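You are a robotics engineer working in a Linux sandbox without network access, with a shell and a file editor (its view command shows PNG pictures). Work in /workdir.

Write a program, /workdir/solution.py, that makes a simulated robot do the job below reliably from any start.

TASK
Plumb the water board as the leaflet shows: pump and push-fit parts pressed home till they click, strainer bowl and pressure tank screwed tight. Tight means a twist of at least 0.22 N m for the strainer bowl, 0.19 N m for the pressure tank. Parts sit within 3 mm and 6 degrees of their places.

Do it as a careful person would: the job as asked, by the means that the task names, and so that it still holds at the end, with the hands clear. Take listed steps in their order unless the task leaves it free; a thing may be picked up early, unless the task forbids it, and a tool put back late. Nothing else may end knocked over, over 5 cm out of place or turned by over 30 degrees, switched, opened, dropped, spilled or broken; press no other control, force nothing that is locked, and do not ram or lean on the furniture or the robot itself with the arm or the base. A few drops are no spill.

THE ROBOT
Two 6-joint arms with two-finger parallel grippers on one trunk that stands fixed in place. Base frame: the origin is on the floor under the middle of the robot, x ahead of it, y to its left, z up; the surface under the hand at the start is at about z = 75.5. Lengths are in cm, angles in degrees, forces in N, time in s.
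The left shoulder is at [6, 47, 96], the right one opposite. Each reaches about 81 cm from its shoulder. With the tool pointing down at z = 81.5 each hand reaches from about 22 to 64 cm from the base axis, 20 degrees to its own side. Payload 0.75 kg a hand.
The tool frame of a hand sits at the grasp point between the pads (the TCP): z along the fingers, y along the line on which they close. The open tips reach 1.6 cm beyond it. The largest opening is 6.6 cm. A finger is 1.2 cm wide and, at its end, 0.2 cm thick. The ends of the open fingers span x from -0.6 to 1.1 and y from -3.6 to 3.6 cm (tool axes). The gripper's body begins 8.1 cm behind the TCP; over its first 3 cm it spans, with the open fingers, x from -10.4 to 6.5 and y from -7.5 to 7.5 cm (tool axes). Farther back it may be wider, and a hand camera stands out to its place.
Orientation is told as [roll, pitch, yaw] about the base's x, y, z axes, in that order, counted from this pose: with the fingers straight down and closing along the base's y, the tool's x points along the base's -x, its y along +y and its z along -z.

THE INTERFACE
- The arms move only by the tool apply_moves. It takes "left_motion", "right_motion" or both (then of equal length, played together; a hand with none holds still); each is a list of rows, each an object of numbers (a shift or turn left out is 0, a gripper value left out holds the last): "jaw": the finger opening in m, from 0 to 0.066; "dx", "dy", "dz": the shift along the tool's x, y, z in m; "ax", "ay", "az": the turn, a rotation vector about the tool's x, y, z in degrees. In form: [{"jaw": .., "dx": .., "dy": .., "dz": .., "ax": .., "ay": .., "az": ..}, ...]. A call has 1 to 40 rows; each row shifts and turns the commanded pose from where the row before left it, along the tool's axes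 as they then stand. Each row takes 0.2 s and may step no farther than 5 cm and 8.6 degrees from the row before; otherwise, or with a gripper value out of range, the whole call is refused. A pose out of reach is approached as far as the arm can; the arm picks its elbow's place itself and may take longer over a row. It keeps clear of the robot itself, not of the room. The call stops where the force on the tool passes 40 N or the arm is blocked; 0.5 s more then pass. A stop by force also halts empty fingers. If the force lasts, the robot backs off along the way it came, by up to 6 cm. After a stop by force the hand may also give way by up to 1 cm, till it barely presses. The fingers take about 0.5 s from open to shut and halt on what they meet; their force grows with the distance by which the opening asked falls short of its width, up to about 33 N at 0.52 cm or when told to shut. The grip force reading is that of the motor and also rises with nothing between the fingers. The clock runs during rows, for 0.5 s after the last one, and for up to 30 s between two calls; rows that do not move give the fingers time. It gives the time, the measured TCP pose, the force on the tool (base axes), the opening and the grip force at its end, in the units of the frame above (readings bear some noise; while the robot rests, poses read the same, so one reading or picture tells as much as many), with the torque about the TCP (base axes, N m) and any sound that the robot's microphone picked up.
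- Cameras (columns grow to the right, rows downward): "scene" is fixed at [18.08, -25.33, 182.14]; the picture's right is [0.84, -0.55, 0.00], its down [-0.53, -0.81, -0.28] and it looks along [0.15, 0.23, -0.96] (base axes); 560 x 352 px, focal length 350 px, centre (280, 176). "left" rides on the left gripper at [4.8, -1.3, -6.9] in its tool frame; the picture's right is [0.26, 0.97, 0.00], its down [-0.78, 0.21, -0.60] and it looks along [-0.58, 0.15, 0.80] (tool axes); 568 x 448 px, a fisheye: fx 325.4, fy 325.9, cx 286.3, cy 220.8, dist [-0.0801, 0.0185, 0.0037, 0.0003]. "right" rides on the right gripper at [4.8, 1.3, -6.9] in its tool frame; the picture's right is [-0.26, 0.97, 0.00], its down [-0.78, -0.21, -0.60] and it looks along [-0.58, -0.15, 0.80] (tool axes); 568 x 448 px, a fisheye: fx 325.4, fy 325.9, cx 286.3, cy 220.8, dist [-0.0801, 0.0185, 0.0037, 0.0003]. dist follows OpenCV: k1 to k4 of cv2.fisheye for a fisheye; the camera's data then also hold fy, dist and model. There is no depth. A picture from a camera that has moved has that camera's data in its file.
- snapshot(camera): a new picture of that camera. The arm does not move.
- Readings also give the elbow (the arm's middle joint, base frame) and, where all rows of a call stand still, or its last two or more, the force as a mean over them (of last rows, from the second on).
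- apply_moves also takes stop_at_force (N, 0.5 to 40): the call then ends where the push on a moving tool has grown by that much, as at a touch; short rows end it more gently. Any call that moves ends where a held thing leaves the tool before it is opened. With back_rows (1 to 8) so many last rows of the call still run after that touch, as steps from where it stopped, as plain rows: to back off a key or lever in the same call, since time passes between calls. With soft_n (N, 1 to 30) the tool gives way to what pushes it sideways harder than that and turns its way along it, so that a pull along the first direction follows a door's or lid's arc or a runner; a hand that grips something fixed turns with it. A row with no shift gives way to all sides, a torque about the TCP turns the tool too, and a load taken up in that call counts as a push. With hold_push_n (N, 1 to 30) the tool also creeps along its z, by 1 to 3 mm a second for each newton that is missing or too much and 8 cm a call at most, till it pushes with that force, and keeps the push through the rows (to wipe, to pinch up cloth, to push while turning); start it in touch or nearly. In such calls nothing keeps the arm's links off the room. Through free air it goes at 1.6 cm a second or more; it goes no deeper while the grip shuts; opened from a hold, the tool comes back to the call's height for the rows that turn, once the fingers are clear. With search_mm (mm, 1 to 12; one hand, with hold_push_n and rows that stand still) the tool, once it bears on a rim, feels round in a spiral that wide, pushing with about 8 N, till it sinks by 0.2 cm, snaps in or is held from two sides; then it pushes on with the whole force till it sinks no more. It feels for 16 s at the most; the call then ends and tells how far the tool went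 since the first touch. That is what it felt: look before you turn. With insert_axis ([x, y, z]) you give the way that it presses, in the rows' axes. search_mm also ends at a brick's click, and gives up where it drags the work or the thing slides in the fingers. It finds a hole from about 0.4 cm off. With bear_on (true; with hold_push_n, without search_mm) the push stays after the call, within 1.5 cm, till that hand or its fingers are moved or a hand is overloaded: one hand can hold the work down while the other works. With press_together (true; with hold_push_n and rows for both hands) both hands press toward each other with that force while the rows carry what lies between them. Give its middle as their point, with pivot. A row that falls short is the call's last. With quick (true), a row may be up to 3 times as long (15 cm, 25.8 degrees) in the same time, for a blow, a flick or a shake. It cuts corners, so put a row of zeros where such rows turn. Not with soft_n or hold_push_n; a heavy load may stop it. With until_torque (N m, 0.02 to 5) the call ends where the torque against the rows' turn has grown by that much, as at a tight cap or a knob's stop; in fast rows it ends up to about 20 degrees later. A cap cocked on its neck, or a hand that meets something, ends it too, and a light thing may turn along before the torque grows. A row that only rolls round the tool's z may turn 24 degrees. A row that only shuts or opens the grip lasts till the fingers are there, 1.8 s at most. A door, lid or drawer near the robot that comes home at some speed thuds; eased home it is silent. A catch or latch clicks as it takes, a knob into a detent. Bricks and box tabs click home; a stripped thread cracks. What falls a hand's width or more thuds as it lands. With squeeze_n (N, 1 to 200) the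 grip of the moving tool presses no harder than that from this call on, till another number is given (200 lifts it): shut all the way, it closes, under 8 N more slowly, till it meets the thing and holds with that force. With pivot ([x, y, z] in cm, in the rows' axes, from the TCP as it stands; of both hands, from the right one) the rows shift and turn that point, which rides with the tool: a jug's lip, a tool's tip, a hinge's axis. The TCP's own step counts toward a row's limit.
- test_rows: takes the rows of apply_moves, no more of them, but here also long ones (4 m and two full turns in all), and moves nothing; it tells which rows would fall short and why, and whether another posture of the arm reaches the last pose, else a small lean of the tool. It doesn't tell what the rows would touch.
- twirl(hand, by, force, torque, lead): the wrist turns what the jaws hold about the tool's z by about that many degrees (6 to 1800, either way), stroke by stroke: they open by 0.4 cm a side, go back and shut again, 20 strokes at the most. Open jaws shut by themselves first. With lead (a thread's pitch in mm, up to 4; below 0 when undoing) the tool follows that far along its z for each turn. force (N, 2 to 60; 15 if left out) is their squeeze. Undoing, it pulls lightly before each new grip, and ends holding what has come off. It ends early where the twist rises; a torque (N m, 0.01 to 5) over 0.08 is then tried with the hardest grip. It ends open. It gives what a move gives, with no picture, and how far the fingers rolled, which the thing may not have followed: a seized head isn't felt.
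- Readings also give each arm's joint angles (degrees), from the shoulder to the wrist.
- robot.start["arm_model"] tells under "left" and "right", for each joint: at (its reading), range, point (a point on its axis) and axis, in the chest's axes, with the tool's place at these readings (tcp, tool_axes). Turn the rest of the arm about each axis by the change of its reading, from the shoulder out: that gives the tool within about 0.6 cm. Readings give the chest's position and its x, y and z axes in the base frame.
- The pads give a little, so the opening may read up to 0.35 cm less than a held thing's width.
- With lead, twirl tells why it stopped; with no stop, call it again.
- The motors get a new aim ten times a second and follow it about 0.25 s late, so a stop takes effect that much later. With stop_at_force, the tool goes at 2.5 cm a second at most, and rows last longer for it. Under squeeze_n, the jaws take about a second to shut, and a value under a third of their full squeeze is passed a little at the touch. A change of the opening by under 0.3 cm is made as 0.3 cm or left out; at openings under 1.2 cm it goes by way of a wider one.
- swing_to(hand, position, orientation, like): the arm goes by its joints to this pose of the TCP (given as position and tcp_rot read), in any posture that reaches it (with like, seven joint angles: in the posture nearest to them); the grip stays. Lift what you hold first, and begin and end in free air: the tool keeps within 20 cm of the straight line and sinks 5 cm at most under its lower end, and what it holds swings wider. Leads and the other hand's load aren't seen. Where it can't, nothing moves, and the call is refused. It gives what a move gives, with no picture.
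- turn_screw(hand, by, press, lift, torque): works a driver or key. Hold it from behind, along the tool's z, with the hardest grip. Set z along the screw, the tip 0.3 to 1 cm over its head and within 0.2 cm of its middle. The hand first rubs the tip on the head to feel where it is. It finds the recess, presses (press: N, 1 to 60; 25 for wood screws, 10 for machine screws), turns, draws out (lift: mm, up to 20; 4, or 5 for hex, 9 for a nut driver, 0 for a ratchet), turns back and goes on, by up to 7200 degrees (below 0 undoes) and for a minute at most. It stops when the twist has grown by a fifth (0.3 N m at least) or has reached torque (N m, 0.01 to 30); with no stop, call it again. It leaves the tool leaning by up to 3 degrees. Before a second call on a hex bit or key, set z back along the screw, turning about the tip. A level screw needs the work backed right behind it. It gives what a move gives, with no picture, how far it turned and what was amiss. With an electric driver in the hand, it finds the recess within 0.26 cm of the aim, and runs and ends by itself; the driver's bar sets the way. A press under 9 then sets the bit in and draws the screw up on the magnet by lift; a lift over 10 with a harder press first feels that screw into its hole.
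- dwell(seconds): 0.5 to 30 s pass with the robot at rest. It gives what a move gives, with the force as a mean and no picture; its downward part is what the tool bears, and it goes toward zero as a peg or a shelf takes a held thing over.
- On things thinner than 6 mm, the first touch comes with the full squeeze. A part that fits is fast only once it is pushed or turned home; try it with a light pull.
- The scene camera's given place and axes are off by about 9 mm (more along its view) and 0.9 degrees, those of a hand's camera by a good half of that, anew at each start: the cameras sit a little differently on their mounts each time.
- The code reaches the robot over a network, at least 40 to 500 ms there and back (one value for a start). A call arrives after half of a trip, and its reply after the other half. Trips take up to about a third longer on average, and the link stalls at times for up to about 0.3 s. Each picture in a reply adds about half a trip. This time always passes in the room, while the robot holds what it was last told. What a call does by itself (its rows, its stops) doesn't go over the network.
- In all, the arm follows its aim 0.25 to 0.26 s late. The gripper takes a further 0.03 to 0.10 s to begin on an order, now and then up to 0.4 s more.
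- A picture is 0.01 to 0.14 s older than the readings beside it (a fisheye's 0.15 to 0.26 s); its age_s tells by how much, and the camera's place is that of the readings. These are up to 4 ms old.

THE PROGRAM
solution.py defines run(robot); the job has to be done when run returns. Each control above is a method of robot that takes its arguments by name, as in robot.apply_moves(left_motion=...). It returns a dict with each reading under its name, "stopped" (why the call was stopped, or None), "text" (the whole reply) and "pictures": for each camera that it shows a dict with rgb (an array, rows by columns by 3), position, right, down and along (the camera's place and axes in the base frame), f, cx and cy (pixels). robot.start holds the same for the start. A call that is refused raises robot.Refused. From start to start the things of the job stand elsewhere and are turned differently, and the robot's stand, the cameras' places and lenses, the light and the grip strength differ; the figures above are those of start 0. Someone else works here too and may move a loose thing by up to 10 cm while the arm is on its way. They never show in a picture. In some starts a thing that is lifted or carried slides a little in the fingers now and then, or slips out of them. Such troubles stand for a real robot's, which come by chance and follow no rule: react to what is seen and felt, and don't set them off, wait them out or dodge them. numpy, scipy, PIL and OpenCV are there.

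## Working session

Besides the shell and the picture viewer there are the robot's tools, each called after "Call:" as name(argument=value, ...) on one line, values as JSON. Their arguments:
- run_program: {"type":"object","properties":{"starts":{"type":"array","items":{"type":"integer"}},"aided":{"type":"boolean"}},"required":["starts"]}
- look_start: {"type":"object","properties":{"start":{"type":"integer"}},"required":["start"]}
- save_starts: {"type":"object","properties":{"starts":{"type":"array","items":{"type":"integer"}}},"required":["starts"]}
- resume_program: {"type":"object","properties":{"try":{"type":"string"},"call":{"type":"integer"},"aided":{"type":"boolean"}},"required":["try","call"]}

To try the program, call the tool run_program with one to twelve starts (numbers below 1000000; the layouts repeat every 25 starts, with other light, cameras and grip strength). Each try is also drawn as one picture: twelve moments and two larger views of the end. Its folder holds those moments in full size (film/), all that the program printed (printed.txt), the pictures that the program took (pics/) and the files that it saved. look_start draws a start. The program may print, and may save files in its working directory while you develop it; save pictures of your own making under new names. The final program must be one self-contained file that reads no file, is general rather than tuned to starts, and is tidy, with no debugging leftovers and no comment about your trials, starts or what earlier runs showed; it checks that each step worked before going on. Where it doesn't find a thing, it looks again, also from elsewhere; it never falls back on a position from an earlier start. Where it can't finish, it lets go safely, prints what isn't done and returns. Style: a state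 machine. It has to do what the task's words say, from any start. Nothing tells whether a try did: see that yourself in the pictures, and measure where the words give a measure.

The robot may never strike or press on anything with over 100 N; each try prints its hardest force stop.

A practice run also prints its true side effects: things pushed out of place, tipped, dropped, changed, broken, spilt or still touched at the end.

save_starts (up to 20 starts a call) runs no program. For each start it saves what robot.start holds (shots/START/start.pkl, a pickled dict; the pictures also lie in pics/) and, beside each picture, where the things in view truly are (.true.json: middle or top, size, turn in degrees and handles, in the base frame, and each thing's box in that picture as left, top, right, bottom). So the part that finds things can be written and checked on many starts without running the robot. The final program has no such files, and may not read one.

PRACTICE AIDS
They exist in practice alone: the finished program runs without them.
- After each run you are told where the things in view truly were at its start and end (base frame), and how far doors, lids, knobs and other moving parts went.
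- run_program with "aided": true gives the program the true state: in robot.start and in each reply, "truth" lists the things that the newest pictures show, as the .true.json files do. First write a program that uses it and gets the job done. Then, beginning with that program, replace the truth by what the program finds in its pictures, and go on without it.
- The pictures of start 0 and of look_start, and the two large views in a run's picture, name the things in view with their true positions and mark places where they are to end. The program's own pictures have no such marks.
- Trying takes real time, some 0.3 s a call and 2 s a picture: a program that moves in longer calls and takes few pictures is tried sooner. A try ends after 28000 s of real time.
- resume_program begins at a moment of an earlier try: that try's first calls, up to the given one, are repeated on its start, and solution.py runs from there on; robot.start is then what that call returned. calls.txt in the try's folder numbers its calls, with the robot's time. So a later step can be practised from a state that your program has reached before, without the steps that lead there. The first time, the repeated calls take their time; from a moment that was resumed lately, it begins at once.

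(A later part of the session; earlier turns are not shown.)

```bash
cd /workdir; cat src/70_job*
```

```text
# ---------------------------------------------------------------- the job

# Where each camera looks in the survey: x, y to its own side, tilt, heading and roll.
SURVEY = np.array([(44, 2, 10, 0, 0), (31, 14, 0, 0, -30), (44, 22, 30, 45, 70), (29, 33, 0, 0, 0), (29, 52, 0, 0, 30),
                   (49, 42, 0, 0, 0), (66, 33, 15, 0, 0), (64, 12, 30, -25, -45), (57, -2, 32, 5, 10)])
UNSEEN = Body('unseen', Shape([box((22, 95), (-75, 75), (TABLE, 88.5), WOOD)]), np.eye(4))
PATIENCE = 12                            # setbacks with one part before the job is given up
DIPS = 9                                 # tries at a seat's mouth before the grip is thought over
SWEEPS = 6                               # strokes with a rake before it is laid down again
THREAD = 800                             # degrees that a thread takes at least
TWIST = 0.4                              # N m at which a thread is left


class Lost(Trouble):
    """The part isn't where it was believed to be."""


class Job:
    """The state machine. Each state is a method that returns the next one."""

    def __init__(self, robot):
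        self.rig = Rig(robot)
        self.eyes = Eyes(self.rig)
        self.board = self.eyes.board
        self.planner = Planner(self.rig, self.board)
        self.parts = make_parts()
        self.stands = Body('rack', rack_shape()), Body('holder', holder_shape())
        self.part = self.parts[0]
        self.arm = self.source = self.way = self.seat = self.hold = self.swing = self.last_seen = self.trouble = None
        self.rounds, self.watched, self.dips, self.beside = 0, False, 0, np.zeros(2)
        self.stray, self.sweeps = None, 0

    def step(self, state):
        try:
            return state()
        except (Trouble, self.rig.robot.Refused) as trouble:
            trace('TROUBLE', str(trouble)[:150])
            print(f'Setback at the {self.part.name}: {trouble}')
            self.trouble = trouble
            self.part.setbacks += 1
            if state == self.finish:
                return None
            return self.recover if self.part.setbacks <= PATIENCE else self.finish

    # -- finding things

    def look_round(self):
        """Views of the whole table, from other places each time."""
        rig, views, random = self.rig, [], np.random.default_rng(self.rounds)
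        self.rounds += 1
        with rig.minding(UNSEEN):
            for arm in (rig.right, rig.left):
                views.append(self.eyes.view(arm))
                changes = random.normal(size=SURVEY.shape) * (2, 4, 5, 15, 20) * (self.rounds > 1)
                for x, y, tilt, swung, roll in SURVEY + changes:
                    target = np.array([x, -arm.sign * y, RACK_TOP])
                    look = (turn(Z, heading(target - arm.shoulder) + arm.sign * swung) @ turn(Y, -tilt)
                            @ pose(FINGERS_DOWN) @ turn(Z, arm.sign * roll))
                    posture = arm.solve(shift(target) @ look @ shift(-arm.mount[:3, 3] - 30 * SIGHT))
                    if arm.slack(posture) > 1 and rig.gaps(arm.balls(posture, OPEN), [UNSEEN]) > 1.5:
                        with contextlib.suppress(NoWay):
                            rig.travel(arm, posture, OPEN)
                            views.append(self.eyes.view(arm))
                rig.park(arm)
        return views

    def look_at(self, part, place):
        """A survey, from five sides, of a place where the part may be."""
        rig, views, target = self.rig, [], np.r_[place[:2], RACK_TOP + 1]
        arm = min(rig.arms, key=lambda arm: norm(arm.shoulder - target))
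        side = turn(Z, 137.5 * part.setbacks)[:3, 0]

        def merit(sights):
            used = sum(4 * np.exp(-(angle(sights, target - view.position) / 25) ** 2) for view in views)
            return norm(sights) / 8 + unit(sights) @ (3 * Z + side) + used

        space = Body('unseen', Shape([upright(0, 0, -3, 1.5 * part.shape.reach, 11, WOOD)]), shift(target))
        with rig.minding(space):
            for _ in range(5):
                with contextlib.suppress(NoWay):
                    posture = self.planner.viewpoint(arm, target, (23, 28, 34), merit, [space], 6)
                    rig.travel(arm, posture, None if arm.load else OPEN)
                    views.append(self.eyes.view(arm))
                    if arm.load:
                        views[-1].hand.append(copy.copy(arm.load))
        return Survey(views, [body for body in rig.bodies if body.pose is not None])

    def survey(self):
        """Looks over the whole table, and finds everything that isn't fitted yet."""
        views, earlier = self.look_round(), {part: part.pose for part in self.parts if part.pose is not None}
        if not self.rig.bodies:
            self.eyes.orient(views)
        self.rig.bodies = known = [self.board, Body('wall', wall_shape(), self.board.pose)]
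        known += [part for part in self.parts if part.fitted or part.entered]
        rack, holder = self.stands
        survey = Survey(views, known)
        for stand, x, y, z in ((rack, 0, 32, RACK_TOP), (holder, 11, -34, RACK_TOP),
                               (Body('leaflet', leaflet_shape()), 24, 0, TABLE)):
            survey.find_stand(stand, shift(*(self.board.position[:2] + (x, y)), z))
            known.append(stand)
        for part in self.parts:
            if part not in known and any(survey.find_at_home(part, home) for home in homes(part, rack, holder)):
                known.append(part)
        for sure, span in ((0.25, 25), (0.25, 11), (0, 25)):
            survey = Survey(views, known, span)
            for part in sorted(self.parts, key=lambda part: -part.shape.reach):
                if part not in known and survey.find_part(part) > part.faint + sure:
                    known.append(part)
        missing = [part for part in self.parts if part not in known]
        for part in missing:
            part.pose = earlier[part] if part in earlier and survey.is_free(part, earlier[part]) else None
        known += missing
        return self.survey if self.rounds < 2 and any(part.pose is None for part in missing) else self.choose

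    def locate(self):
        """Looks for the part round where it last was: on its stand, lying about, or in its seat."""
        part = self.part
        if part.pose is not None:
            self.last_seen, part.pose = part.middle, None
        if self.last_seen is None:
            return self.survey
        survey = self.look_at(part, self.last_seen)
        if not any(survey.find_at_home(part, home) for home in homes(part, *self.stands)):
            share, lying = survey.find_part(part), part.pose
            if self.seat is not None and self.eyes.spot_seated(part, survey.views, self.seat) > max(share, part.faint):
                return self.judge
            part.pose = lying if share > part.faint + 0.1 else None
        if part.pose is None:
            return self.survey
        trace('located', part.middle)
        if norm(part.middle - self.last_seen) > 1:
            part.bar = part.faint
        return self.pick

    def turn_to(self, part, stray=None):
        """Goes on with this part. Given a stray, the part only serves to rake that one nearer."""
        self.stray, self.sweeps = stray, 0
        if part is not self.part:
            self.part, self.seat, self.last_seen = part, None, None
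            for arm in self.rig.arms:
                arm.tried = []

    def choose(self):
        """Turns to the first part that isn't fitted yet."""
        waiting = [part for part in self.parts if not part.fitted]
        if not waiting:
            return self.finish
        self.turn_to(waiting[0])
        return self.regrip if self.part.entered else self.pick

    # -- getting hold of a part

    def take(self, arm, grip, handle):
        """Closes the hand on the part with this grip, looking twice on the way."""
        part, rig, giver = self.part, self.rig, self.rig.other(arm)
        trace('take', arm.side, handle=handle, at=part.middle, tilt=angle(part.pose[:3, 2], Z))
        arm.tried.append(part.pose @ grip)
        rig.travel(arm, arm.solve(backed(part.pose @ grip, APPROACH, handle.rise)), handle.opening)
        level = part.middle[2]
        for reach in (1.4, 0.5):
            view, before = self.eyes.view(arm), part.pose
            if giver.load:
                options = translations(grid(*3 * [steps(reach / 2, reach / 6)])) @ part.pose
                share = self.eyes.spot(part, [view], options, tied(part, shift(part.middle), 2, reach / 3))
            else:
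                share = self.eyes.spot_standing(part, view, reach, level)
            if share < part.bar * (1 if reach > 1 else 0.7):
                part.pose, part.bar = before, 0.7 * part.bar
                raise Lost(f'the {part.name} is not in its place')
            if giver.load:
                giver.grip = inverse(part.pose) @ giver.tool
            if reach > 1:
                rig.line(arm, backed(part.pose @ grip, 3.2, handle.rise), 0.15)
        axis = unit((part.pose @ grip)[:3, 2] - handle.rise * Z)
        rig.settle(arm, backed(part.pose @ grip, 2.6, handle.rise), axis=axis, within=0.15)
        if rig.creep(arm, part.pose @ grip, PAD, axis, 0.9):
            rig.settle(arm, part.pose @ grip, axis=axis, within=0.1, tries=3)
        elif norm((part.pose @ grip - arm.tool)[:3, 3]) > 0.45:
            raise Lost(f'the fingers met something at the {part.name}')
        miss = offset(grip @ shift(PAD), inverse(part.pose) @ arm.tool @ shift(PAD))
        rig.grip(arm, *part.pinch)
        trace('gripped', miss=miss, width=arm.width, wanted=handle.diameter, lean=angle(grip[:3, 2], -Z), tilt=angle(axis, -Z), q=arm.joints)
        if not part.holds(arm.width, handle) or handle.use != SHIFT and arm.width < handle.diameter - 0.4:
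            raise Lost(f'the fingers missed the {part.name}')
        closing, square = grip[:3, 1], np.cross(grip[:3, 1], handle.axis)
        miss -= np.r_[square * (miss[:3] @ square), closing * (miss[3:] @ closing)]
        giver.load, arm.load, arm.handle, arm.grip = None, part, handle, nudged(grip @ shift(PAD), miss) @ shift(-PAD)
        self.arm, arm.bias, part.leans = arm, np.eye(4), False

    def let_go(self, arm):
        """Opens the fingers a little and draws the hand back."""
        arm.load = None
        self.rig.grip(arm, min(arm.width + 1.1, OPEN))
        self.rig.line(arm, arm.tool @ shift(0, 0, -APPROACH / 2), 0.15)

    def pick(self):
        if self.part.pose is None:
            raise Lost(f'the {self.part.name} has not been seen')
        self.take(*self.planner.pick_for(self.part, self.stray))
        self.source, self.part.turned = self.part.pose, 0
        return self.lift

    def lift(self):
        if self.is_at_seat():
            self.draw_out()
        self.rig.line(self.arm, shift(0, 0, HOVER + 1) @ self.arm.tool, 0.08)
        return self.inspect

    def inspect(self):
        """Looks how the part lies in the hand."""
        self.eyes.spot_held(self.arm, [self.eyes.view(self.arm)], self.arm.tool, 0.6)
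        return self.size_up if self.sweeps else self.decide

    def decide(self):
        """Chooses how to go on with the part as it is held."""
        arm = self.arm
        self.way = self.planner.way_on(arm, arm.grip, arm.handle, Outlook(self.planner, self.part, self.stray))
        trace('way', self.way.kind, self.way.cost, lean=angle(arm.grip[:3, 2], -Z), w=arm.width)
        use, give_up = (self.rake, self.put_away) if self.stray else (self.align, self.put_back)
        return {'fix': use, 'pass': self.hand_over, 'lay': self.set_down, None: give_up}[self.way.kind]

    def hand_over(self):
        giver, grips = self.arm, self.part.grips
        self.rig.travel(giver, giver.solve(self.way.place @ giver.grip))
        self.eyes.spot_held(giver, [self.eyes.view(giver)], giver.tool, 0.6)
        self.take(self.rig.other(giver), grips.poses[self.way.index], grips.handles[self.way.index])
        self.let_go(giver)
        self.rig.line(giver, giver.tool @ shift(0, 0, -APPROACH / 2))
        return self.inspect

    def lay(self, place):
        """Lowers the part to this pose or till it touches down, and lets go."""
        arm, tool = self.arm, place @ self.arm.grip
        self.rig.travel(arm, arm.solve(shift(0, 0, HOVER) @ tool))
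        self.rig.creep(arm, shift(0, 0, -0.3) @ tool, PAD, -Z, 0.9)
        trace('laid', miss=offset(tool, arm.tool), F=arm.force)
        self.part.pose = place
        self.let_go(arm)

    def set_down(self):
        """Lays the part where it can be picked up better."""
        self.lay(self.way.place)
        return self.again

    def again(self):
        self.part.setbacks += 1
        return self.pick if self.part.setbacks <= PATIENCE else self.finish

    def put_back(self):
        self.lay(self.source)
        raise Lost(f'the {self.part.name} could not be used as it was held')

    def put_away(self):
        """Lays down a part that isn't to be fitted now, out of the way of those that are."""
        arm, waiting = self.arm, [part for part in self.parts if not part.fitted and part is not self.part]
        busy = [carry(self.board.pose @ part.seat, part.shape.middle) for part in waiting]
        busy += [part.middle for part in waiting if part.pose is not None]
        way = self.planner.resting_place(arm, arm.grip, arm.width, Outlook(self.planner, self.part), busy)
        self.lay(way.place if way.kind else self.source)
        return self.choose

    # -- raking a part that is out of reach

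    def fetch_rake(self):
        """Turns to a riser, to rake the part nearer with it; every other time it only looks at the part again."""
        stray = self.stray or self.part
        rods = [rod for rod in self.parts if 'riser' in rod.name and not rod.fitted and rod is not stray]
        if self.stray or not rods or stray.setbacks % 2:
            self.turn_to(stray)
            return self.locate
        self.turn_to(min(rods, key=lambda rod: rod.setbacks), stray)
        return self.pick

    def rake(self):
        """Sets the rod's end down behind the stray, and draws it nearer."""
        arm, rig = self.arm, self.rig
        (start, end), stroke = self.way.place @ arm.grip, offset(*self.way.place)[3:]
        self.sweeps += 1
        arm.tried.append(start)
        trace('rake', at=self.stray.middle, foot=self.way.place[0, :3, 3], by=stroke, tilt=angle(self.way.place[0, :3, 2], Z), q=arm.solve(start))
        rig.travel(arm, arm.solve(shift(0, 0, HOVER) @ start))
        rig.settle(arm, shift(0, 0, HOVER) @ start, self.foot, within=0.15, tries=3)
        if rig.creep(arm, start, self.foot, -Z, 0.9):
            rig.creep(arm, end, self.foot, unit(stroke), 0.9)
        rig.line(arm, shift(HOVER * Z - 0.3 * unit(stroke)) @ arm.tool, 0.1)
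        return self.inspect

    def size_up(self):
        """Looks where the stray has got to, and whether that will do."""
        stray = self.stray
        if stray.pose is not None:
< truncated lines 292-345 >
...carried along with it.
        """
        arm, other, earlier = self.arm, self.rig.other(self.arm), []
        if self.rig.is_parked(other) or not self.watched:
            self.watch(np.cross(self.over(0)[:3, 1], Z))
        if twice:
            first, tool = self.eyes.view(other), arm.tool
            earlier = [first] * self.eyes.anchor(first)
            self.watch(first.position - self.seat[:3, 3])
            drift = arm.tool @ inverse(tool)
            for thing in (first, *first.hand):
                thing.pose = drift @ thing.pose
        views = self.eyes.both_views(arm) + earlier
        hand = views[0].pose @ inverse(arm.mount)
        arm.grip = arm.grip @ inverse(arm.bias)
        seen = self.eyes.spot_held(arm, views, hand, reach)
        arm.bias = inverse(hand) @ arm.tool
        arm.grip = arm.grip @ arm.bias
        arm.follow()
        return seen

    def align(self):
        """Holds the part over its seat."""
        arm, self.seat = self.arm, self.way.place
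        self.watched, self.dips, self.beside, self.rig.heard = False, 0, np.zeros(2), ''
        arm.tried.append(self.over(0))
        self.rig.travel(arm, arm.solve(self.over(self.part.depth + HOVER)))
        arm.bias = np.eye(4)
        self.measure(0.8)
        if arm.slack(arm.solve(self.over(0))) < 0:
            raise NoWay(f'the seat is out of reach as the {self.part.name} is held')
        return self.drop if self.part.joint == 'drop' else self.dip

    def draw_out(self):
        """Pulls the part clear of its seat. A steady pull doesn't wedge it as a straight move would."""
        for force in (3, 5, 8, 12, 16):
            if self.height() < self.part.depth + 0.1:
                self.rig.bear(self.arm, self.arm.tool, -force, self.foot)
                self.show(f'drawn {force}')

    def hover(self, height, twice=False):
        """Holds the part still so far over its seat, and measures where it truly is."""
        self.rig.line(self.arm, self.over(height), 0.1)
        self.rig.settle(self.arm, self.over(height), self.foot, within=0.2, tries=2)
        self.measure(0.4, twice)

    def dip(self):
        """Tries the part at its seat's mouth.

        After a miss it aims a little to the side on which the part went down, and later farther round each time.
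        """
        arm, part, rig, count = self.arm, self.part, self.rig, max(self.dips - 2, 0)
        lowest = np.clip(part.pose[:2, 2], -0.07, 0.07) * (self.dips > 0)
        self.draw_out()
        if self.dips == DIPS:
            raise Trouble(f'the {part.name} does not go in')
        self.hover(part.depth + 1.1, twice=self.dips > 0 or part.broad)
        self.dips += 1
        self.beside = lowest + 0.09 * np.sqrt(count) * turn(Z, 137.5 * count + 90 * part.setbacks)[:2, 0]
        mouth, arc = self.over(part.depth), unit(arm.arc(part.position))
        rig.line(arm, shift(-0.55 * arc) @ mouth, 0.08)
        rig.settle(arm, shift(-0.4 * arc) @ mouth, self.foot, arc)
        self.show(f'over {self.dips}')
        rig.sink(arm, self.foot, self.height() - part.depth + 0.2)
        self.show('touch')
        return self.enter

    def enter(self):
        """Leans on the part till all its lower end is in the seat's mouth. A broad one may tip in the fingers."""
        arm, part = self.arm, self.part
        for force in (3, 6, 6):
            self.rig.bear(arm, self.over(self.height() - 0.1), force, self.foot)
            self.show('dipped')
            if self.has_clicked():
                return self.press
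            if norm(self.aside()) > 0.6:
                break
            if part.broad and self.height() < part.depth - part.sink:
                seen = self.measure(0.5)
                self.show('seen')
                if not seen and self.dips < 3 or angle(part.pose[:3, 2], Z) > 4:
                    break
            if carry(part.pose, part.sole)[:, 2].max() < self.seat[2, 3] + part.depth - part.sink:
                return {'push': self.press, 'set': self.settle_in, 'screw': self.start_thread}[part.joint]
        return self.dip

    def show(self, tag):
        trace(tag, h=self.height(), xy=self.aside(), tilt=offset(self.seat, self.part.pose)[:3], F=self.arm.force,
              T=self.arm.torque, w=self.arm.width, s=self.rig.heard)

    # -- fixing it

    def pushes(self):
        """Forces and tilts to try in turn: ever harder, then rocking a part that may be wedged, then hardest."""
        for force in (9, 16, 22, 28):
            yield force, np.eye(4)
        centre = self.seat[:3, 3] + self.part.depth / 2 * Z
        for way in (0, 180, 90, 270, 45, 225):
            tilt = turn_about(centre, turn(Z, way)[:3, 0], 2 if self.part.broad else 3.5)
            yield from ((6, tilt), (27, tilt))
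        for force in (6, 35, 42, 50):
            yield force, np.eye(4)

    def press(self):
        """Pushes till the part clicks. After a force stop only a brisk push gets farther."""
        arm, part, rig, halted = self.arm, self.part, self.rig, False
        part.entered = False
        rig.park(rig.other(arm))
        for force, tilt in self.pushes():
            if self.has_clicked() or self.height() < -0.8 or norm(self.aside()) > 0.8:
                break
            try:
                rig.bear(arm, tilt @ self.over(min(self.height() - 0.1, 0.3)), force, self.foot,
                         1.0 if halted and force > 30 else 0.15)
            except Halted:
                halted = True
                trace('halted')
            self.show(f'F{force}')
        rig.bear(arm, arm.tool, 0, self.foot, 0.4)
        if not self.has_clicked():
            raise Trouble(f'the {part.name} did not click')
        return self.done

    def drop(self):
        """Centres a ring just over its neck, where the fingers can't follow, and lets it fall."""
        for height in (1.2, 0.6):
            self.hover(self.part.depth + height)
        self.rig.settle(self.arm, self.over(self.part.depth), self.foot, tries=7)
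        self.show('in')
        return self.release

    def settle_in(self):
        """Lowers a part that only rests in its seat. One that has tipped on the rim would topple if let go."""
        self.rig.creep(self.arm, self.over(0.1), self.foot, -Z, 0.4)
        self.show('in')
        self.measure(0.6, twice=self.dips > 1)
        self.show('seen in')
        return self.release if self.is_in() else self.dip

    def release(self):
        """Lets go, and looks whether the part lies in its seat."""
        arm, part = self.arm, self.part
        self.let_go(arm)
        share = self.eyes.spot_seated(part, self.eyes.both_views(arm), self.seat)
        self.show('rests')
        if share < part.faint:
            raise Lost(f'the {part.name} does not lie in its seat')
        return self.judge

    def judge(self):
        """Goes on with a part that was seen lying free in its seat, or askew on it."""
        if self.is_in():
            return self.regrip if self.part.joint in ('push', 'screw') else self.done
        self.part.leans = True
        return self.again

    def swing_to(self, spin, **options):
        """Turns the hand round the seat's axis to the spin, which counts from the grip's own."""
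        arm, centre = self.arm, self.seat[:3, 3]
        spins = np.linspace(self.spin(), spin, int(abs(spin - self.spin()) / 8) + 2)[1:]
        hold = shift(0, 0, arm.tool[2, 3] - self.hold[2, 3]) @ self.hold if arm.load else self.hold
        self.rig.move(arm, arm.solve(turn_about(centre, Z, spins) @ hold), **options)

    def spin(self):
        middle = sum(self.swing) / 2
        return middle + wrap(heading((self.arm.tool @ inverse(self.hold))[:3, 0]) - middle)

    def stroke(self, spin, pace):
        """Turns the part towards the spin; tells whether its twist stopped the hand."""
        start = self.spin()
        try:
            self.swing_to(spin, pace=pace, push=3, until_torque=TWIST)
            return False
        except Twisted:
            return True
        finally:
            self.part.turned += start - self.spin()
            self.show(f'turned {self.part.turned:.0f}')

    def start_thread(self):
        """Turns the part in a little, and tries with a light pull whether its thread has caught."""
        arm, part, rig = self.arm, self.part, self.rig
        rig.park(rig.other(arm))
        self.hold = self.over(0.4)
        self.swing = self.planner.swing_range(arm, self.hold, self.seat[:3, 3])
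        trace('swing', *map(int, self.swing))
        part.entered = True
        self.stroke(max(self.swing[0], -120), 0.6)
        before = self.height()
        rig.bear(arm, arm.tool, -np.clip(0.8 / arm.softness(part.position, Z), 4, 9), self.foot)
        self.show('pulled')
        if self.height() - before < 0.3:
            return self.screw
        part.entered, part.turned = False, 0
        self.draw_out()
        rig.line(arm, shift(0, 0, part.depth + 1.3 - self.height()) @ arm.tool, 0.1)
        self.swing_to(0)
        return self.dip

    def screw(self):
        """Turns the part stroke by stroke, till it stops the hand and proves tight."""
        part, proofs, limit = self.part, 0, self.part.turned + 2000
        idle = 0.1 + 0.4 * norm(self.hold[:2, 2])
        while proofs < (1 if part.turned > THREAD else 3):
            if part.turned > limit:
                raise Trouble(f'the {part.name} does not get tight')
            if self.spin() - self.swing[0] < 25:
                self.wind_back()
            late = part.turned + self.spin() - self.swing[0] > THREAD
            stopped = self.stroke(self.swing[0], 0.5 if late else 1.0)
            if not stopped and not late:
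                idle = max(idle, self.arm.torque[2])
            proofs = proofs + 1 if stopped and self.is_tight(idle) else 0
        return self.done

    def is_tight(self, idle):
        """Turns on in short steps with a new grip; tells whether the twist rises well over that of idle turning."""
        self.wind_back(max(self.swing[0] + 30 - self.spin(), 5))
        for _ in range(4):
            self.swing_to(self.spin() - 7, pace=0.4, push=3)
            self.part.turned += 7
            self.show(f'tried {idle:.2f}')
            if self.arm.torque[2] > idle + TWIST:
                return True
        return False

    def wind_back(self, by=360):
        """Opens the fingers, turns them back and takes hold again."""
        arm, part, rig = self.arm, self.part, self.rig
        rig.bear(arm, arm.tool, 0, self.foot, 0.3)
        arm.load, part.pose = None, shift(0, 0, 0.4) @ self.seat
        rig.grip(arm, min(arm.handle.diameter + 1.1, OPEN))
        spin = min(self.spin() + by, self.swing[1])
        self.swing_to(spin, pace=2.5 if self.hold[2, 2] < -0.97 else 1.0)
        rig.settle(arm, turn_about(self.seat[:3, 3], Z, spin) @ self.hold, within=0.12, tries=2)
        rig.grip(arm, *part.pinch)
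        if not part.holds(arm.width, arm.handle):
            raise Lost(f'the {part.name} has left its thread')
        arm.load, arm.grip = part, inverse(part.pose) @ arm.tool

    def regrip(self):
        """Takes a new hold of a part that stands in its seat's mouth or on its thread."""
        part = self.part
        part.pose = shift(0, 0, np.clip(self.height(), 0, part.depth)) @ self.seat
        part.entered, part.leans = True, False
        costs = {arm: self.planner.pick_costs(arm, part, part.pose, part.grips) + fixing
                 for arm, fixing in Outlook(self.planner, part).fixing.items()}
        arm = min(costs, key=lambda arm: costs[arm].min())
        index = costs[arm].argmin()
        if np.isinf(costs[arm][index]):
            raise NoWay(f'the {part.name} is out of reach in its seat')
        self.take(arm, part.grips.poses[index], part.grips.handles[index])
        self.beside = self.aside()
        return self.start_thread if part.joint == 'screw' else self.press

    def done(self):
        self.part.fitted, self.part.pose = True, self.seat
        if self.arm.load:
            self.let_go(self.arm)
        return self.choose

    # -- setbacks and the end

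    def holding(self):
        """The arm that still has the part between its fingers, if any."""
        for arm in self.rig.arms:
            if arm.load:
                self.rig.grip(arm, *self.part.pinch)
                if self.part.holds(arm.width, arm.handle):
                    return arm
                arm.load = None
        return None

    def withdraw(self, arm):
        """Frees an empty hand that may be touching something."""
        if self.rig.room(arm) < 1.5:
            with contextlib.suppress(Trouble):
                self.let_go(arm)

    def recover(self):
        """Goes on with the part if it is still in hand; else frees the hands and looks for it."""
        part, rig = self.part, self.rig
        if self.has_clicked() and not part.fitted:
            return self.done
        if isinstance(self.trouble, NoGrip):
            return self.fetch_rake
        part.entered &= not isinstance(self.trouble, Lost)
        holder = None if part.entered or part.fitted else self.holding()
        for arm in rig.arms:
            arm.trim = np.zeros(6)
            if arm is not holder:
                arm.load = None
                self.withdraw(arm)
                with contextlib.suppress(NoWay):
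                    rig.park(arm)
        if not holder:
            return self.choose if part.fitted or part.entered else self.locate
        self.arm = holder
        if self.is_at_seat() and -0.8 < self.height() < part.depth - part.sink and part.setbacks % 3:
            return self.look_again
        return self.lift if rig.room(holder) < 2 else self.inspect

    def look_again(self):
        """Measures a part that is part way in. One that is stuck deep in its socket gets a new grip there."""
        part = self.part
        if self.measure(0.8, twice=True) and self.is_in() and part.joint == 'push' and self.height() < part.depth / 2:
            part.entered = True
            self.let_go(self.arm)
            return self.regrip
        return self.enter

    def finish(self):
        """Lays down what is still in hand, and takes the hands away."""
        part = self.part
        with contextlib.suppress(Trouble):
            self.arm = None if part.entered or part.fitted else self.holding()
            if self.arm:
                self.lift()
                self.put_away()
        for arm in self.rig.arms:
            if not arm.load or part.entered:
                self.withdraw(arm)
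        for arm in sorted(self.rig.arms, key=lambda arm: arm is self.arm):
            with contextlib.suppress(Trouble):
                self.rig.park(arm)


def run(robot):
    job = Job(robot)
    state = job.survey
    while state:
        state = job.step(state)
    waiting = [part.name for part in job.parts if not part.fitted]
    print(f"Not done: {', '.join(waiting)} ({job.trouble})." if waiting else 'The water board is plumbed.')
```

```bash
cd /workdir; sed -n 285,350p src/70_job.py; cat src/65_plan.py | sed -n 1,200p
```

```text
        rig.line(arm, shift(HOVER * Z - 0.3 * unit(stroke)) @ arm.tool, 0.1)
        return self.inspect

    def size_up(self):
        """Looks where the stray has got to, and whether that will do."""
        stray = self.stray
        if stray.pose is not None:
            place, stray.pose = stray.middle, None
            if self.look_at(stray, place).find_part(stray) < stray.faint + 0.1:
                stray.pose = None
        trace('raked', at=None if stray.pose is None else stray.middle)
        enough = stray.pose is None or self.sweeps >= SWEEPS or self.planner.is_handy(stray)
        return self.put_away if enough else self.decide

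    # -- bringing it to its seat

    def height(self):
        """How far the part is above its seat."""
        return self.part.position[2] - self.seat[2, 3]

    def aside(self):
        """How far the part is beside its seat."""
        return self.part.position[:2] - self.seat[:2, 3]

    def is_at_seat(self):
        return self.seat is not None and self.part.pose is not None and norm(self.aside()) < 1.5

    def is_in(self):
        """Whether the part stands upright in its seat's mouth."""
        part = self.part
        return (self.is_at_seat() and norm(self.aside()) < 0.35 and -0.8 < self.height() < part.depth - part.sink
                and angle(part.pose[:3, 2], Z) < 8)

    def has_clicked(self):
        return self.part.joint == 'push' and self.is_at_seat() and 'snap' in self.rig.heard

    def over(self, height):
        """The tool's pose with the part so far above its seat."""
        return shift(*self.beside, height) @ self.seat @ self.arm.grip

    @property
    def foot(self):
        """The part's lower end, in the tool frame."""
        return inverse(self.arm.grip)[:3, 3]

    def watch(self, across):
        """Has the other camera look on from the side, as squarely across this direction as it can."""
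        other, across = self.rig.other(self.arm), unit(across * (1, 1, 0))

        def merit(sights):
            return norm(sights) / 6 + 4 * (unit(sights) @ across) ** 2 + 8 * unit(sights)[:, 2] ** 2

        with contextlib.suppress(NoWay):
            mouth = self.seat[:3, 3] + (self.part.depth + 0.5) * Z
            self.rig.travel(other, self.planner.viewpoint(other, mouth, (14, 18, 23, 29, 36), merit, [self.part]), OPEN)
            self.watched = True

    def measure(self, reach, twice=False):
        """Finds the held part's pose against the board with both cameras, the other one from one side or from two.

        The holding hand drifts while the other changes sides, so the first side's view is carried along with it.
        """
        arm, other, earlier = self.arm, self.rig.other(self.arm), []
        if self.rig.is_parked(other) or not self.watched:
            self.watch(np.cross(self.over(0)[:3, 1], Z))
        if twice:
# ---------------------------------------------------------------- choosing grips and viewpoints

APPROACH, HOVER = 6.5, 3.0               # free way before a grip, and over a seat's mouth
BEHIND = 0.6                             # how far behind a part a rake is set down
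SIGHT = unit((-0.3, 0, 0.95))            # a line of sight that the fingers leave free, in the tool frame
LOOKS = np.array([turn(Z, h) @ turn(Y, -tilt) @ pose(FINGERS_DOWN) @ turn(Z, roll)
                  for tilt in (0, 15, 30, 45, 58) for h in (range(-90, 91, 18) if tilt else [0])
                  for roll in (0, 45, -45, 90, -90, 180)])
MEETING = np.array([36.0, 0.0, 100.0])
TUMBLES = np.array([pose(r, MEETING) for r in Rotation.random(600, random_state=0).as_matrix()])
GRAZE = -0.12                            # how far the hand's padded outline may reach into things, if it must
BENT = 50                                # degrees of the elbow under which friction reads like a hard push
HEAVY = 4                                # N of load from which that happens sooner
HANDING, LAYING = 9, 12                  # the cost of a handover, and of laying a part down

# A way to go on with a held part: where the part is to be brought, and with which grip the other hand takes it there.
Way = collections.namedtuple('Way', 'cost kind place index')


def stretch(joints):
    return (np.maximum(75 - joints[..., 2], 0) / 24) ** 2


def awkwardness(joints):
    """A cost for postures that are stretched out, twisted or near a joint's limit; infinite out of reach."""
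    slack = Arm.slack(joints)
    cost = 10 / np.maximum(slack, 1) + np.abs(joints[..., 3]) / 90 + np.abs(joints[..., 5]) / 200 + stretch(joints)
    return np.where(slack > 1.5, cost, np.inf)


def tightness(gaps, least=GRAZE):
    """A cost for passing close by something; high for grazing it, and infinite for a gap under the least."""
    return np.where(gaps > 0.03, 1.5 / (np.maximum(gaps, 0) + 0.25), np.where(gaps > least, 15 - 60 * gaps, np.inf))


def backed(tools, distance, rise=0):
    """Poses so far back from these, and higher by rise for each centimetre."""
    moved = tools @ shift(0, 0, -distance)
    moved[..., 2, 3] += distance * rise
    return moved


def floor_gaps(tools, width):
    """How high the hand stays over the level z = 0."""
    balls = placed(tools, hand_balls(width))
    return (balls[..., 2] - balls[..., 3]).min(-1)


def strokes(reachable):
    """How many spins in a row can be reached when turning clockwise from each spin."""
    counts, going = np.zeros(reachable.shape), reachable.copy()
    for k in range(1, len(SPINS)):
        going &= np.roll(reachable, k, -1)
        counts += going
    return counts


class Planner:
    """Finds ways to hold and to see things that are in reach and keep clear."""

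    def __init__(self, rig, board):
        self.rig, self.board = rig, board

    def efforts(self, arm, tools, widths, moves, skip, push=0, least=GRAZE):
        """The cost of pushing down so hard at each tool pose, with the hand also passing through the moves from it."""
        joints = arm.solve(tools)
        leads = COMPLIANCE[1] * push * norm(tools[:, :2, 3] - arm.shoulder[:2]) / 100
        costs, gaps = awkwardness(joints + leads[:, None] * SHOULDER), np.full(len(tools), 3.0)
        stages = [joints] + [arm.solve(moved) for moved in moves]
        for stage in stages[1:]:
            costs[(arm.slack(stage) < -1) | (np.abs(stage - joints).max(-1) > 50)] = np.inf
        for stage in stages:
            for width in np.unique(widths):
                chosen = np.flatnonzero(np.isfinite(costs) & (widths == width) & (gaps > least))
                if len(chosen):
                    gaps[chosen] = np.minimum(gaps[chosen], self.rig.gaps(arm.balls(stage[chosen], width), skip))
        return costs + tightness(gaps, least) + arm.staleness(tools)

    def pick_costs(self, arm, part, place, grips, least=GRAZE, wanted=True):
        """The cost of taking the part from a place with each of the wanted grips."""
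        costs = np.where(wanted, grips.costs, np.inf)
        valid = np.isfinite(costs)
        tools = place @ grips.poses[valid]
        moves = [backed(tools, back, grips.rises[valid]) for back in (APPROACH / 2, APPROACH)]
        moves.append(shift(0, 0, HOVER + 1) @ tools)
        costs[valid] += (self.efforts(arm, tools, grips.openings[valid], moves, [part], least=least)
                         + angle(tools[:, :3, 2], -Z) / 60)
        return costs

    def odd_grips(self, arm, part, handle, roll):
        """Breeds grips that are shallow, slanted or off the handle's middle, for a part in a tight spot."""
        random = np.random.default_rng(part.setbacks)
        low, high = np.transpose([(0, 360), (0, 180), sorted((0.25, handle.bite)), (-handle.slide, handle.slide),
                                  handle.slant, (-0.27, 0.27), (0, 1)])

        def poses(genes):
            return grip_poses(handle, *genes.T[:2], roll, *genes.T[2:6])

        def variant(bite, _, slant, shove, rise):
            skew = 5 * round(abs(slant - np.mean(handle.slant)) / 5)
            width = handle.diameter / np.cos(np.radians(skew)) + 1.1 * np.tan(np.radians(skew))
            cost = handle.cost + 1 + skew / 12 + 3 * abs(handle.bite - bite) + 2 * abs(shove) + rise
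            use = SHIFT if skew > 5 else handle.use
            return handle._replace(diameter=width, cost=cost, use=use, play=0.8, rise=rise)

        genes = low + (high - low) * random.random((40000, 7)) ** (1, 1, 3, 1, 1, 1, 1)
        tools = part.pose @ poses(genes)
        genes = genes[(tools[:, 2, 2] < -0.3) & np.isfinite(awkwardness(arm.solve(tools)))][:1000]
        for spread in (0.3, 0.25, 0.2, 0.15, 0.1, 0.05, 0):
            grips = Grips(part, poses(genes), [variant(*each[2:]) for each in genes])
            if not spread or not len(genes):
                return grips
            best = genes[cheapest(self.pick_costs(arm, part, part.pose, grips, -1.2), 25)]
            young = np.repeat(best, 8, 0)
            young += spread * np.r_[25, 25, (high - low)[2:]] * random.normal(size=young.shape)
            young[:, 2:] = np.clip(young[:, 2:], low[2:], high[2:])
            genes = np.vstack([best, young])

    def fixing_costs(self, arm, part, grips, widths):
        """The cost of fixing the part with each grip, at each of the spins that its seat allows."""
        spins = np.arange(0, 360, 360 / part.folds if part.folds else 10 if part.joint == 'screw' else 5)
        seats = self.board.pose @ part.seat @ turn(Z, spins)
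        tools = (seats @ grips[:, None]).reshape(-1, 4, 4)
        above = shift(0, 0, part.depth + HOVER) @ tools
        if part.joint == 'drop':
            tools = shift(0, 0, part.depth + 0.5) @ tools
        moves = [tools @ shift(0, 0, -APPROACH / 2), above]
        widths = np.minimum(np.repeat(widths, len(seats)) + 0.8, OPEN)
        costs = self.efforts(arm, tools, widths, moves, [part], part.push).reshape(len(grips), len(seats))
        joints = arm.solve(tools).reshape(costs.shape + (6,))
        costs += stretch(joints) * (8 if part.weight > HEAVY else 0.5)
        if part.joint == 'screw':
            elbows = np.where(np.isfinite(costs), joints[..., 2], 0)
            counts = strokes(elbows > np.clip(elbows.max(1, keepdims=True) - 12, 0, BENT))
            costs = np.where(counts >= 3, costs + 50 / (counts + 1), np.inf)
        lean = angle(grips[:, :3, 2], -Z)[:, None]
        return costs + (lean / 35) ** 2 + (lean / 55) ** 8, seats

    def drifts(self, stray, rod):
        """The shifts by which a stray part can slide to a handier place, the best first, with what each one gains."""
        shifts = turn(Z, np.arange(0, 360, 15))[:, None, :3, 0] * np.arange(7)[:, None]
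        marks = carry(stray.pose, stray.shape.marks) + 2 * Z + shifts[:, :, None]
        gaps = self.rig.gaps(np.insert(marks, 3, 0, -1), [stray, rod])
        far = np.min([norm((stray.middle + shifts - arm.shoulder)[..., :2]) for arm in self.rig.arms], 0)
        merits = 3 * np.minimum(gaps, 2) - np.maximum(far, 62)
        gains = (merits - merits[:, :1]) * np.cumprod(gaps > np.minimum(gaps[:, :1] - 0.2, 1.8), 1)
        best = cheapest(np.where(gains.max(1) > 0.8, -gains.max(1), np.inf), 12)
        return [(shifts[k, gains[k].argmax()], gains[k].max()) for k in best]

    def sweeps(self, arm, stray, rod):
        """Yields the poses of a rod along each stroke that would rake the stray nearer, with a cost."""
        radius = rod.handles[0].diameter / 2
        core = np.array([(0, 0, z, radius) for z in np.arange(radius, 2 * rod.shape.middle[2], 0.8)])
        foot = np.r_[stray.middle[:2], carry(stray.pose, stray.shape.marks)[:, 2].min() + 0.25]
        for (drift, gain), tilt in itertools.product(self.drifts(stray, rod), (10, 20, 28, 36, 45)):
            leaning = turn(Z, heading(stray.middle - arm.shoulder)) @ turn(Y, -tilt)
            places = foot + radius * np.sin(np.radians(tilt)) * Z - np.outer(np.arange(0, 10, 0.2), unit(drift))
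            starts = translations(places) @ leaning
            gaps = stray.distance(carry(starts, core[:, :3]).reshape(-1, 3), 2.0).reshape(len(starts), -1).min(1)
            start = starts[(gaps > radius + BEHIND).argmax()]
            way = translations(np.outer(np.linspace(0, 1, 5), drift + BEHIND * unit(drift))) @ start
            if self.rig.gaps(placed(shift(0, 0, 0.5) @ way, core), [rod, stray]).min() > 0.5:
                yield way, 40 / gain + tilt / 10

    def raking_costs(self, arm, rod, grips, widths, stray):
        """The cost of raking the stray with each grip on the rod, for the best few sweeps and each spin of the rod."""
        spins, costs, places = turn(Z, SPINS), [np.full((len(grips), 1), np.inf)], [None]
        widths = np.repeat(widths, len(spins))
        for way, cost in self.sweeps(arm, stray, rod):
            tools = (way[:, None, None] @ spins @ grips[:, None]).reshape(len(way), -1, 4, 4)
            total = cost + self.efforts(arm, tools[0], widths, [shift(0, 0, HOVER) @ tools[0]], [rod], least=0.4)
            valid = np.isfinite(total)
            total[valid] += self.efforts(arm, tools[-1, valid], widths[valid], tools[1:-1, valid], [rod, stray], least=0.4)
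            if np.isfinite(total).any():
                costs.append(total.reshape(len(grips), -1))
                places += list(way[[0, -1]] @ spins[:, None])
            if len(costs) > 12:
                break
        return np.hstack(costs), places

    def is_handy(self, part):
        """Whether a hand can take the part with some room to spare."""
        with contextlib.suppress(NoGrip):
            arm, grip, handle = self.pick_for(part)
            return self.pick_costs(arm, part, part.pose, Grips(part, grip[None], [handle]))[0] < 18
        return False

    def ways_on(self, arm, grip, handle, outlook):
        """Yields the ways to go on from a grip, the simplest first. Each comes after the least that it can cost."""
        part = outlook.part
        yield 0
        if handle.use == FIX:
            costs, places = outlook.using_costs(arm, part, grip[None], [handle.diameter])
            yield Way(costs.min(), 'fix', places[costs.argmin()], None)
        if handle.use != SHIFT:
            yield HANDING + 4
            yield self.passing(arm, part, grip, handle.diameter, outlook.fixing[self.rig.other(arm)] + HANDING)
        yield LAYING + 6
        yield self.resting_place(arm, grip, handle.diameter, outlook)
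        if handle.use != SHIFT:
```

```bash
cd /workdir; sed -n 200,400p src/65_plan.py; cat dev/exp.py; cat tmp/rk.py
```

```text
        if handle.use != SHIFT:
            yield 2 * HANDING + 8
            yield self.passing(arm, part, grip, handle.diameter, outlook.passing[self.rig.other(arm)] + HANDING)

    def way_on(self, *held, limit=np.inf, depth=4):
        """The cheapest way on, if there is one under the limit among the first few kinds."""
        best = Way(limit, None, None, None)
        for way in self.ways_on(*held):
            if isinstance(way, Way):
                best = min(best, way, key=lambda each: each.cost)
            elif way >= best.cost or (depth := depth - 1) < 0:
                break
        return best

    def pick_for(self, part, stray=None):
        """The arm, the grip and the handle to pick the part up with, minding what has to follow."""
        outlook, picks, best = Outlook(self, part, stray), [], (np.inf, None, None, None)
        for arm in self.rig.arms:
            costs = self.pick_costs(arm, part, part.pose, part.grips)
            totals = costs + outlook.fixing[arm]
            if totals.min() < best[0]:
                best = totals.min(), arm, part.grips, totals.argmin()
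            picks += [(costs[k], arm, part.grips, k) for k in varied(costs, 30)]
        if min([pick[0] for pick in picks], default=np.inf) > 7:
            for arm, handle, roll in itertools.product(self.rig.arms, part.handles, (0, 180)):
                grips = self.odd_grips(arm, part, handle, roll)
                costs = self.pick_costs(arm, part, part.pose, grips)
                picks += [(costs[k], arm, grips, k) for use in (FIX, PASS, SHIFT)
                          for k in cheapest(np.where(grips.uses == use, costs, np.inf), 1)]
        for rank, (cost, arm, grips, index) in enumerate(sorted(picks, key=lambda pick: pick[0])):
            way = self.way_on(arm, grips.poses[index], grips.handles[index], outlook, limit=best[0] - cost,
                              depth=4 if rank < (16 if best[0] > 40 else 4) else 2)
            if way.kind:
                best = cost + way.cost, arm, grips, index
        if best[1] is None:
            raise NoGrip(f'no grip on the {part.name} is in reach')
        _, arm, grips, index = best
        return arm, grips.poses[index], grips.handles[index]

    def passing(self, giver, part, grip, width, costs):
        """The best handover, given what each grip will cost the taker afterwards."""
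        taker, grips, best = self.rig.other(giver), part.grips, Way(np.inf, None, None, None)
        costs = costs + grips.beside(grip, width, costs < costs.min() + 12)
        giving = awkwardness(giver.solve(TUMBLES @ grip))
        places, giving = TUMBLES[np.isfinite(giving)], giving[np.isfinite(giving)]
        for index in cheapest(costs, 25):
            tools = places @ grips.poses[index]
            taking = awkwardness(taker.solve(tools)) + awkwardness(taker.solve(tools @ shift(0, 0, -APPROACH)))
            total = costs[index] + giving + taking / 2 + taker.staleness(tools)
            for k in cheapest(np.where(total < best.cost, total, np.inf), 3):
                first = giver.balls(giver.solve(places[k] @ grip), width)
                second = taker.balls(taker.solve(tools[k]), width)
                if self.rig.gaps(np.vstack([first, second]), [part]) > 1.5 and ball_gaps(first[-8:], second[-8:]) > 1:
                    best = Way(total[k], 'pass', places[k], index)
                    break
        return best

    def swing_range(self, arm, tool, axis_point):
        """How far the open hand can turn each way from this pose, round an upright axis."""
        ends = []
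        for way in (-1, 1):
            angles = way * np.arange(0, 340, 5)
            joints = arm.solve(turn_about(axis_point, Z, angles) @ tool)
            gaps = self.rig.gaps(arm.balls(joints, min(arm.handle.diameter + 1.1, OPEN)), [arm.load])
            free = (arm.slack(joints) > 4) & (gaps > 0.15) & (joints[:, 2] > min(BENT, joints[0, 2] - 10))
            free = free[1:] & (np.abs(np.diff(joints, axis=0)).max(1) < 20)
            ends.append(angles[np.cumprod(free).sum()])
        return ends

    def resting_place(self, arm, grip, width, outlook, busy=()):
        """The best place on the table or the board to lay the part down, for a better grip afterwards.

        It keeps away from the busy points, where the hands have work to do in the meantime.
        """
        rig, part, grips, best = self.rig, outlook.part, outlook.part.grips, Way(np.inf, None, None, None)
        spots = carry(self.board.pose, grid(np.arange(-11, 17, 2.5), np.arange(-54, 55, 2.5), [0]))
        spots[:, 2] = np.where(self.board.distance(spots - Z, 1.0) < 0, BOARD_TOP, TABLE)
        spots = spots[rig.gaps(np.c_[spots + 2 * Z, np.zeros(len(spots))][:, None], [part]) > 1.9]
        handy = np.minimum(*(norm(spots[:, :2] - each.shoulder[:2] - (32, 20 * each.sign)) for each in rig.arms))
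        worst = min(costs.min() for costs in outlook.fixing.values()) + 3 * HANDING + handy / 8
        crowding = 15 * np.exp(-(cdist(spots[:, :2], np.reshape(busy, (-1, 3))[:, :2]) / 8) ** 2).sum(1, keepdims=True)
        for rest in resting_poses(part):
            rests = rest @ turn(Z, np.arange(part.folds) * 360 / part.folds if part.folds else SPINS)
            rest = rests[floor_gaps(rests @ grip, width + 1).argmax()]
            if floor_gaps(rest @ grip, width + 1) < -0.3 or carry(rest, part.shape.middle)[2] > 5:
                continue
            places, hopes = translations(spots)[:, None] @ turn(Z, np.arange(0, 360, 30)) @ rest, worst[:, None]
            for taker, costs in outlook.onward.items():
                costs = costs + tightness(floor_gaps(rest @ grips.poses, grips.openings.max())) + 2
                for index in varied(costs, 20):
                    hopes = np.minimum(hopes, costs[index] + awkwardness(taker.solve(places @ grips.poses[index])))
            if not part.folds and abs(rest[2, 2]) > 0.99:
                hopes = hopes.min(1, keepdims=True)
            costs = LAYING + crowding + awkwardness(arm.solve(places @ grip)) + arm.staleness(places @ grip)
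            hopes = costs + hopes
            for k in zip(*np.unravel_index(cheapest(hopes.ravel(), 600), hopes.shape)):
                if hopes[k] < best.cost - 1 and self.has_room(arm, part, places[k], grip, width):
                    cost = costs[k] + min(worst[k[0]], outlook.prospect(places[k]))
                    best = min(best, Way(cost, 'lay', places[k], None), key=lambda way: way.cost)
        return best

    def has_room(self, arm, part, place, grip, width):
        """Whether the part can be laid at the place, clear of other things and of the board's edge."""
        marks = carry(place, part.shape.marks)
        feet = marks[marks[:, 2] < marks[:, 2].min() + 1.2]
        over_board = self.board.distance(np.c_[feet[:, :2], np.full(len(feet), BOARD_TOP - 1)], 1.0) < 0
        return (over_board.all() == over_board.any()
                and self.rig.gaps(np.c_[marks + 2 * Z, np.zeros(len(marks))], [part]) > 1.8
                and self.rig.gaps(arm.balls(arm.solve(shift(Z) @ place @ grip), width + 1), [part]) > 0.4)

    def viewpoint(self, arm, target, distances, merit, skip=(), clear=3):
        """A posture whose camera has a free view of the target. merit gives a cost for lines of sight.

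        Things within clear of the target may be in the way.
        """
        other = self.rig.other(arm)
        looks = turn(Z, heading(target - arm.shoulder)) @ LOOKS
        tools = np.concatenate([shift(target) @ looks @ shift(-arm.mount[:3, 3] - d * SIGHT) for d in distances])
        joints = arm.solve(tools)
        sights = target - carry(tools, arm.mount[:3, 3])
        costs = awkwardness(joints) + np.abs(joints - arm.joints).max(1) / 150 + merit(sights)
        for chosen in np.array_split(cheapest(costs, 240), 6):
            if len(chosen):
                lengths = np.linspace(clear, norm(sights[chosen]) - 3, 10).T
                lines = target - unit(sights[chosen])[:, None] * lengths[..., None]
                lines = np.concatenate([lines, np.zeros(lines.shape[:2] + (1,))], -1)
                free = np.minimum(self.rig.gaps(lines, skip), ball_gaps(lines, other.balls(other.joints, other.width)))
                room = self.rig.clearance(arm, joints[chosen], OPEN)
                total = costs[chosen] + tightness(free) + tightness(room - 2.2) / 2
                if np.isfinite(total.min()):
                    return joints[chosen[total.argmin()]]
        raise NoWay(f'no free view for the {arm.side} camera')


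class Outlook:
    """What the rest of the way to its seat costs with a part, for each arm and each of the part's grips.

    Given a stray, a part that neither hand can take, the way leads instead to raking that one nearer.
    """

    def __init__(self, planner, part, stray=None):
        self.planner, self.part, self.fixing, self.prospects = planner, part, {}, {}
        self.using_costs = functools.partial(planner.raking_costs, stray=stray) if stray else planner.fixing_costs
        grips = part.grips
        for arm in planner.rig.arms:
            costs = np.where(grips.uses == FIX, grips.costs, np.inf)[::grips.stride]
            valid = np.flatnonzero(np.isfinite(costs))
            chosen = valid * grips.stride
            costs[valid] += self.using_costs(arm, part, grips.poses[chosen], grips.widths[chosen])[0].min(1)
            self.fixing[arm] = np.repeat(costs, grips.stride)

    def passing(self):
        """The costs if the part is handed over, and fixed by the other arm."""
        grips, result = self.part.grips, {}
        for taker, fixing in self.fixing.items():
            costs = np.full(len(fixing), np.inf)
            for k in varied(fixing, 3):
                beside = grips.beside(grips.poses[k], grips.widths[k])
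                costs = np.minimum(costs, HANDING + grips.costs + beside + fixing[k])
            result[self.planner.rig.other(taker)] = np.repeat(costs.reshape(-1, grips.stride).min(1), grips.stride)
        return result

    def onward(self):
        """The costs by the best means: fixing the part, handing it over, or laying it down once more."""
        return {arm: np.min([costs, self.passing[arm] + 4, self.part.grips.costs + LAYING + 6 + costs.min()], 0)
                for arm, costs in self.fixing.items()}

    def prospect(self, place):
        """The cost of taking the part from a place, and of the rest of the way."""
        part = self.part
        key = (place[:3, 0 if part.folds else 2:].round(2) + 0.0).tobytes()
        if key not in self.prospects:
            sample = np.arange(len(part.grips.poses)) % 3 == 0
            self.prospects[key] = min(
                np.min(costs + self.planner.pick_costs(arm, part, place, part.grips, wanted=sample & (costs < np.inf)))
                for arm, costs in self.onward.items())
        return self.prospects[key]


def cheapest(costs, count):
    """Indices of the lowest finite costs."""
    order = np.argsort(costs)[:count]
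    return order[np.isfinite(costs[order])]


def varied(costs, count):
    """Indices of the cheapest grips, no two of which differ in their spin alone."""
    spins = costs.reshape(-1, len(SPINS))
    kinds = cheapest(spins.min(1), count)
    return kinds * len(SPINS) + spins[kinds].argmin(1)
from wrap import *
import wrap as W, traceback
FIRST={614:'short link',618:'stop',410:'screen'}
class J(Job):
    def choose(self):
        first=FIRST[start_no()]
        waiting=[p for p in self.parts if not p.fitted and (p.name==first or p.name=='green riser')]
        if not waiting: return self.finish
        self.turn_to(waiting[0]); return self.regrip if self.part.entered else self.pick
    def step(self,state):
        try: return Job.step(self,state)
        except Exception as e:
            trace('CRASH',traceback.format_exc()[-900:].replace('\n',' | ')); return None
S.print=lambda *a:None
S.PATIENCE=6
def run(robot):
    st=dict(robot.start); st.update(robot.dwell(seconds=0.5))
    st['pictures']={c:robot.snapshot(camera=c)['pictures'][c] for c in('left','right','scene')}
    LOG[0]=open('log.txt','w'); rec=Rec(robot); rec.start=rec.last=st; job=JOB[0]=J(rec)
    orient=Eyes.orient
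    def o(eyes,views):
        orient(eyes,views)
        for p in job.parts:
            if p.name==FIRST[start_no()]: break
            p.fitted,p.pose=True,job.board.pose@p.seat
    Eyes.orient=o
    state=job.survey
    while state:
        W.enter(job,state); state=job.step(state)
import sys; sys.path.insert(0,'tmp')
from us import *
def scene(s,name,xy,yaw=0):
    job,views=pickle.load(open(f'tmp/sv/{s}.pkl','rb')); fresh(job)
    for a in job.rig.arms: a.joints=HOME.copy(); a.tried=[]
    for p in job.parts:
        if p.name==name: break
        p.fitted=True; p.pose=job.board.pose@p.seat
    p.pose=shift(xy[0]-p.middle[0],xy[1]-p.middle[1],0)@turn_about(p.middle,Z,yaw)@p.pose
    job.part=p
    return job,p
def plan(job,p):
    pl=job.planner
    try: a,g,h=pl.pick_for(p); return 'grip %.1f'%pl.pick_costs(a,p,p.pose,Grips(p,g[None],[h]))[0]
    except NoGrip: pass
    t=time.process_time()
    for rod in [q for q in job.parts if 'riser' in q.name][:1]:
        try: a,g,h=pl.pick_for(rod,p)
        except NoGrip: continue
        o=Outlook(pl,rod,p); w=pl.way_on(a,g,h,o); out=f'RAKE {a.side} {w.kind} {w.cost:.1f} lean {angle(g[:3,2],-Z):.0f} z {h.middle[2]}'
        if w.kind=='fix':
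            q=a.solve(w.place@g); out+=f' q {q[0].round()} start {w.place[0,:3,3].round(1)} by {(w.place[1]-w.place[0])[:3,3].round(1)} tilt {angle(w.place[0,:3,2],Z):.0f}'
        return out+f' {time.process_time()-t:.0f}s'
    return f'NONE {time.process_time()-t:.0f}s'
if __name__=='__main__':
    for s,name,xy,yaw in ((14,'short link',(66.2,.9),0),(18,'stop',(79.2,20.6),48),(10,'screen',(80.5,35.3),0)):
        job,p=scene(s,name,xy,yaw); print(s,name,plan(job,p),flush=True)
```

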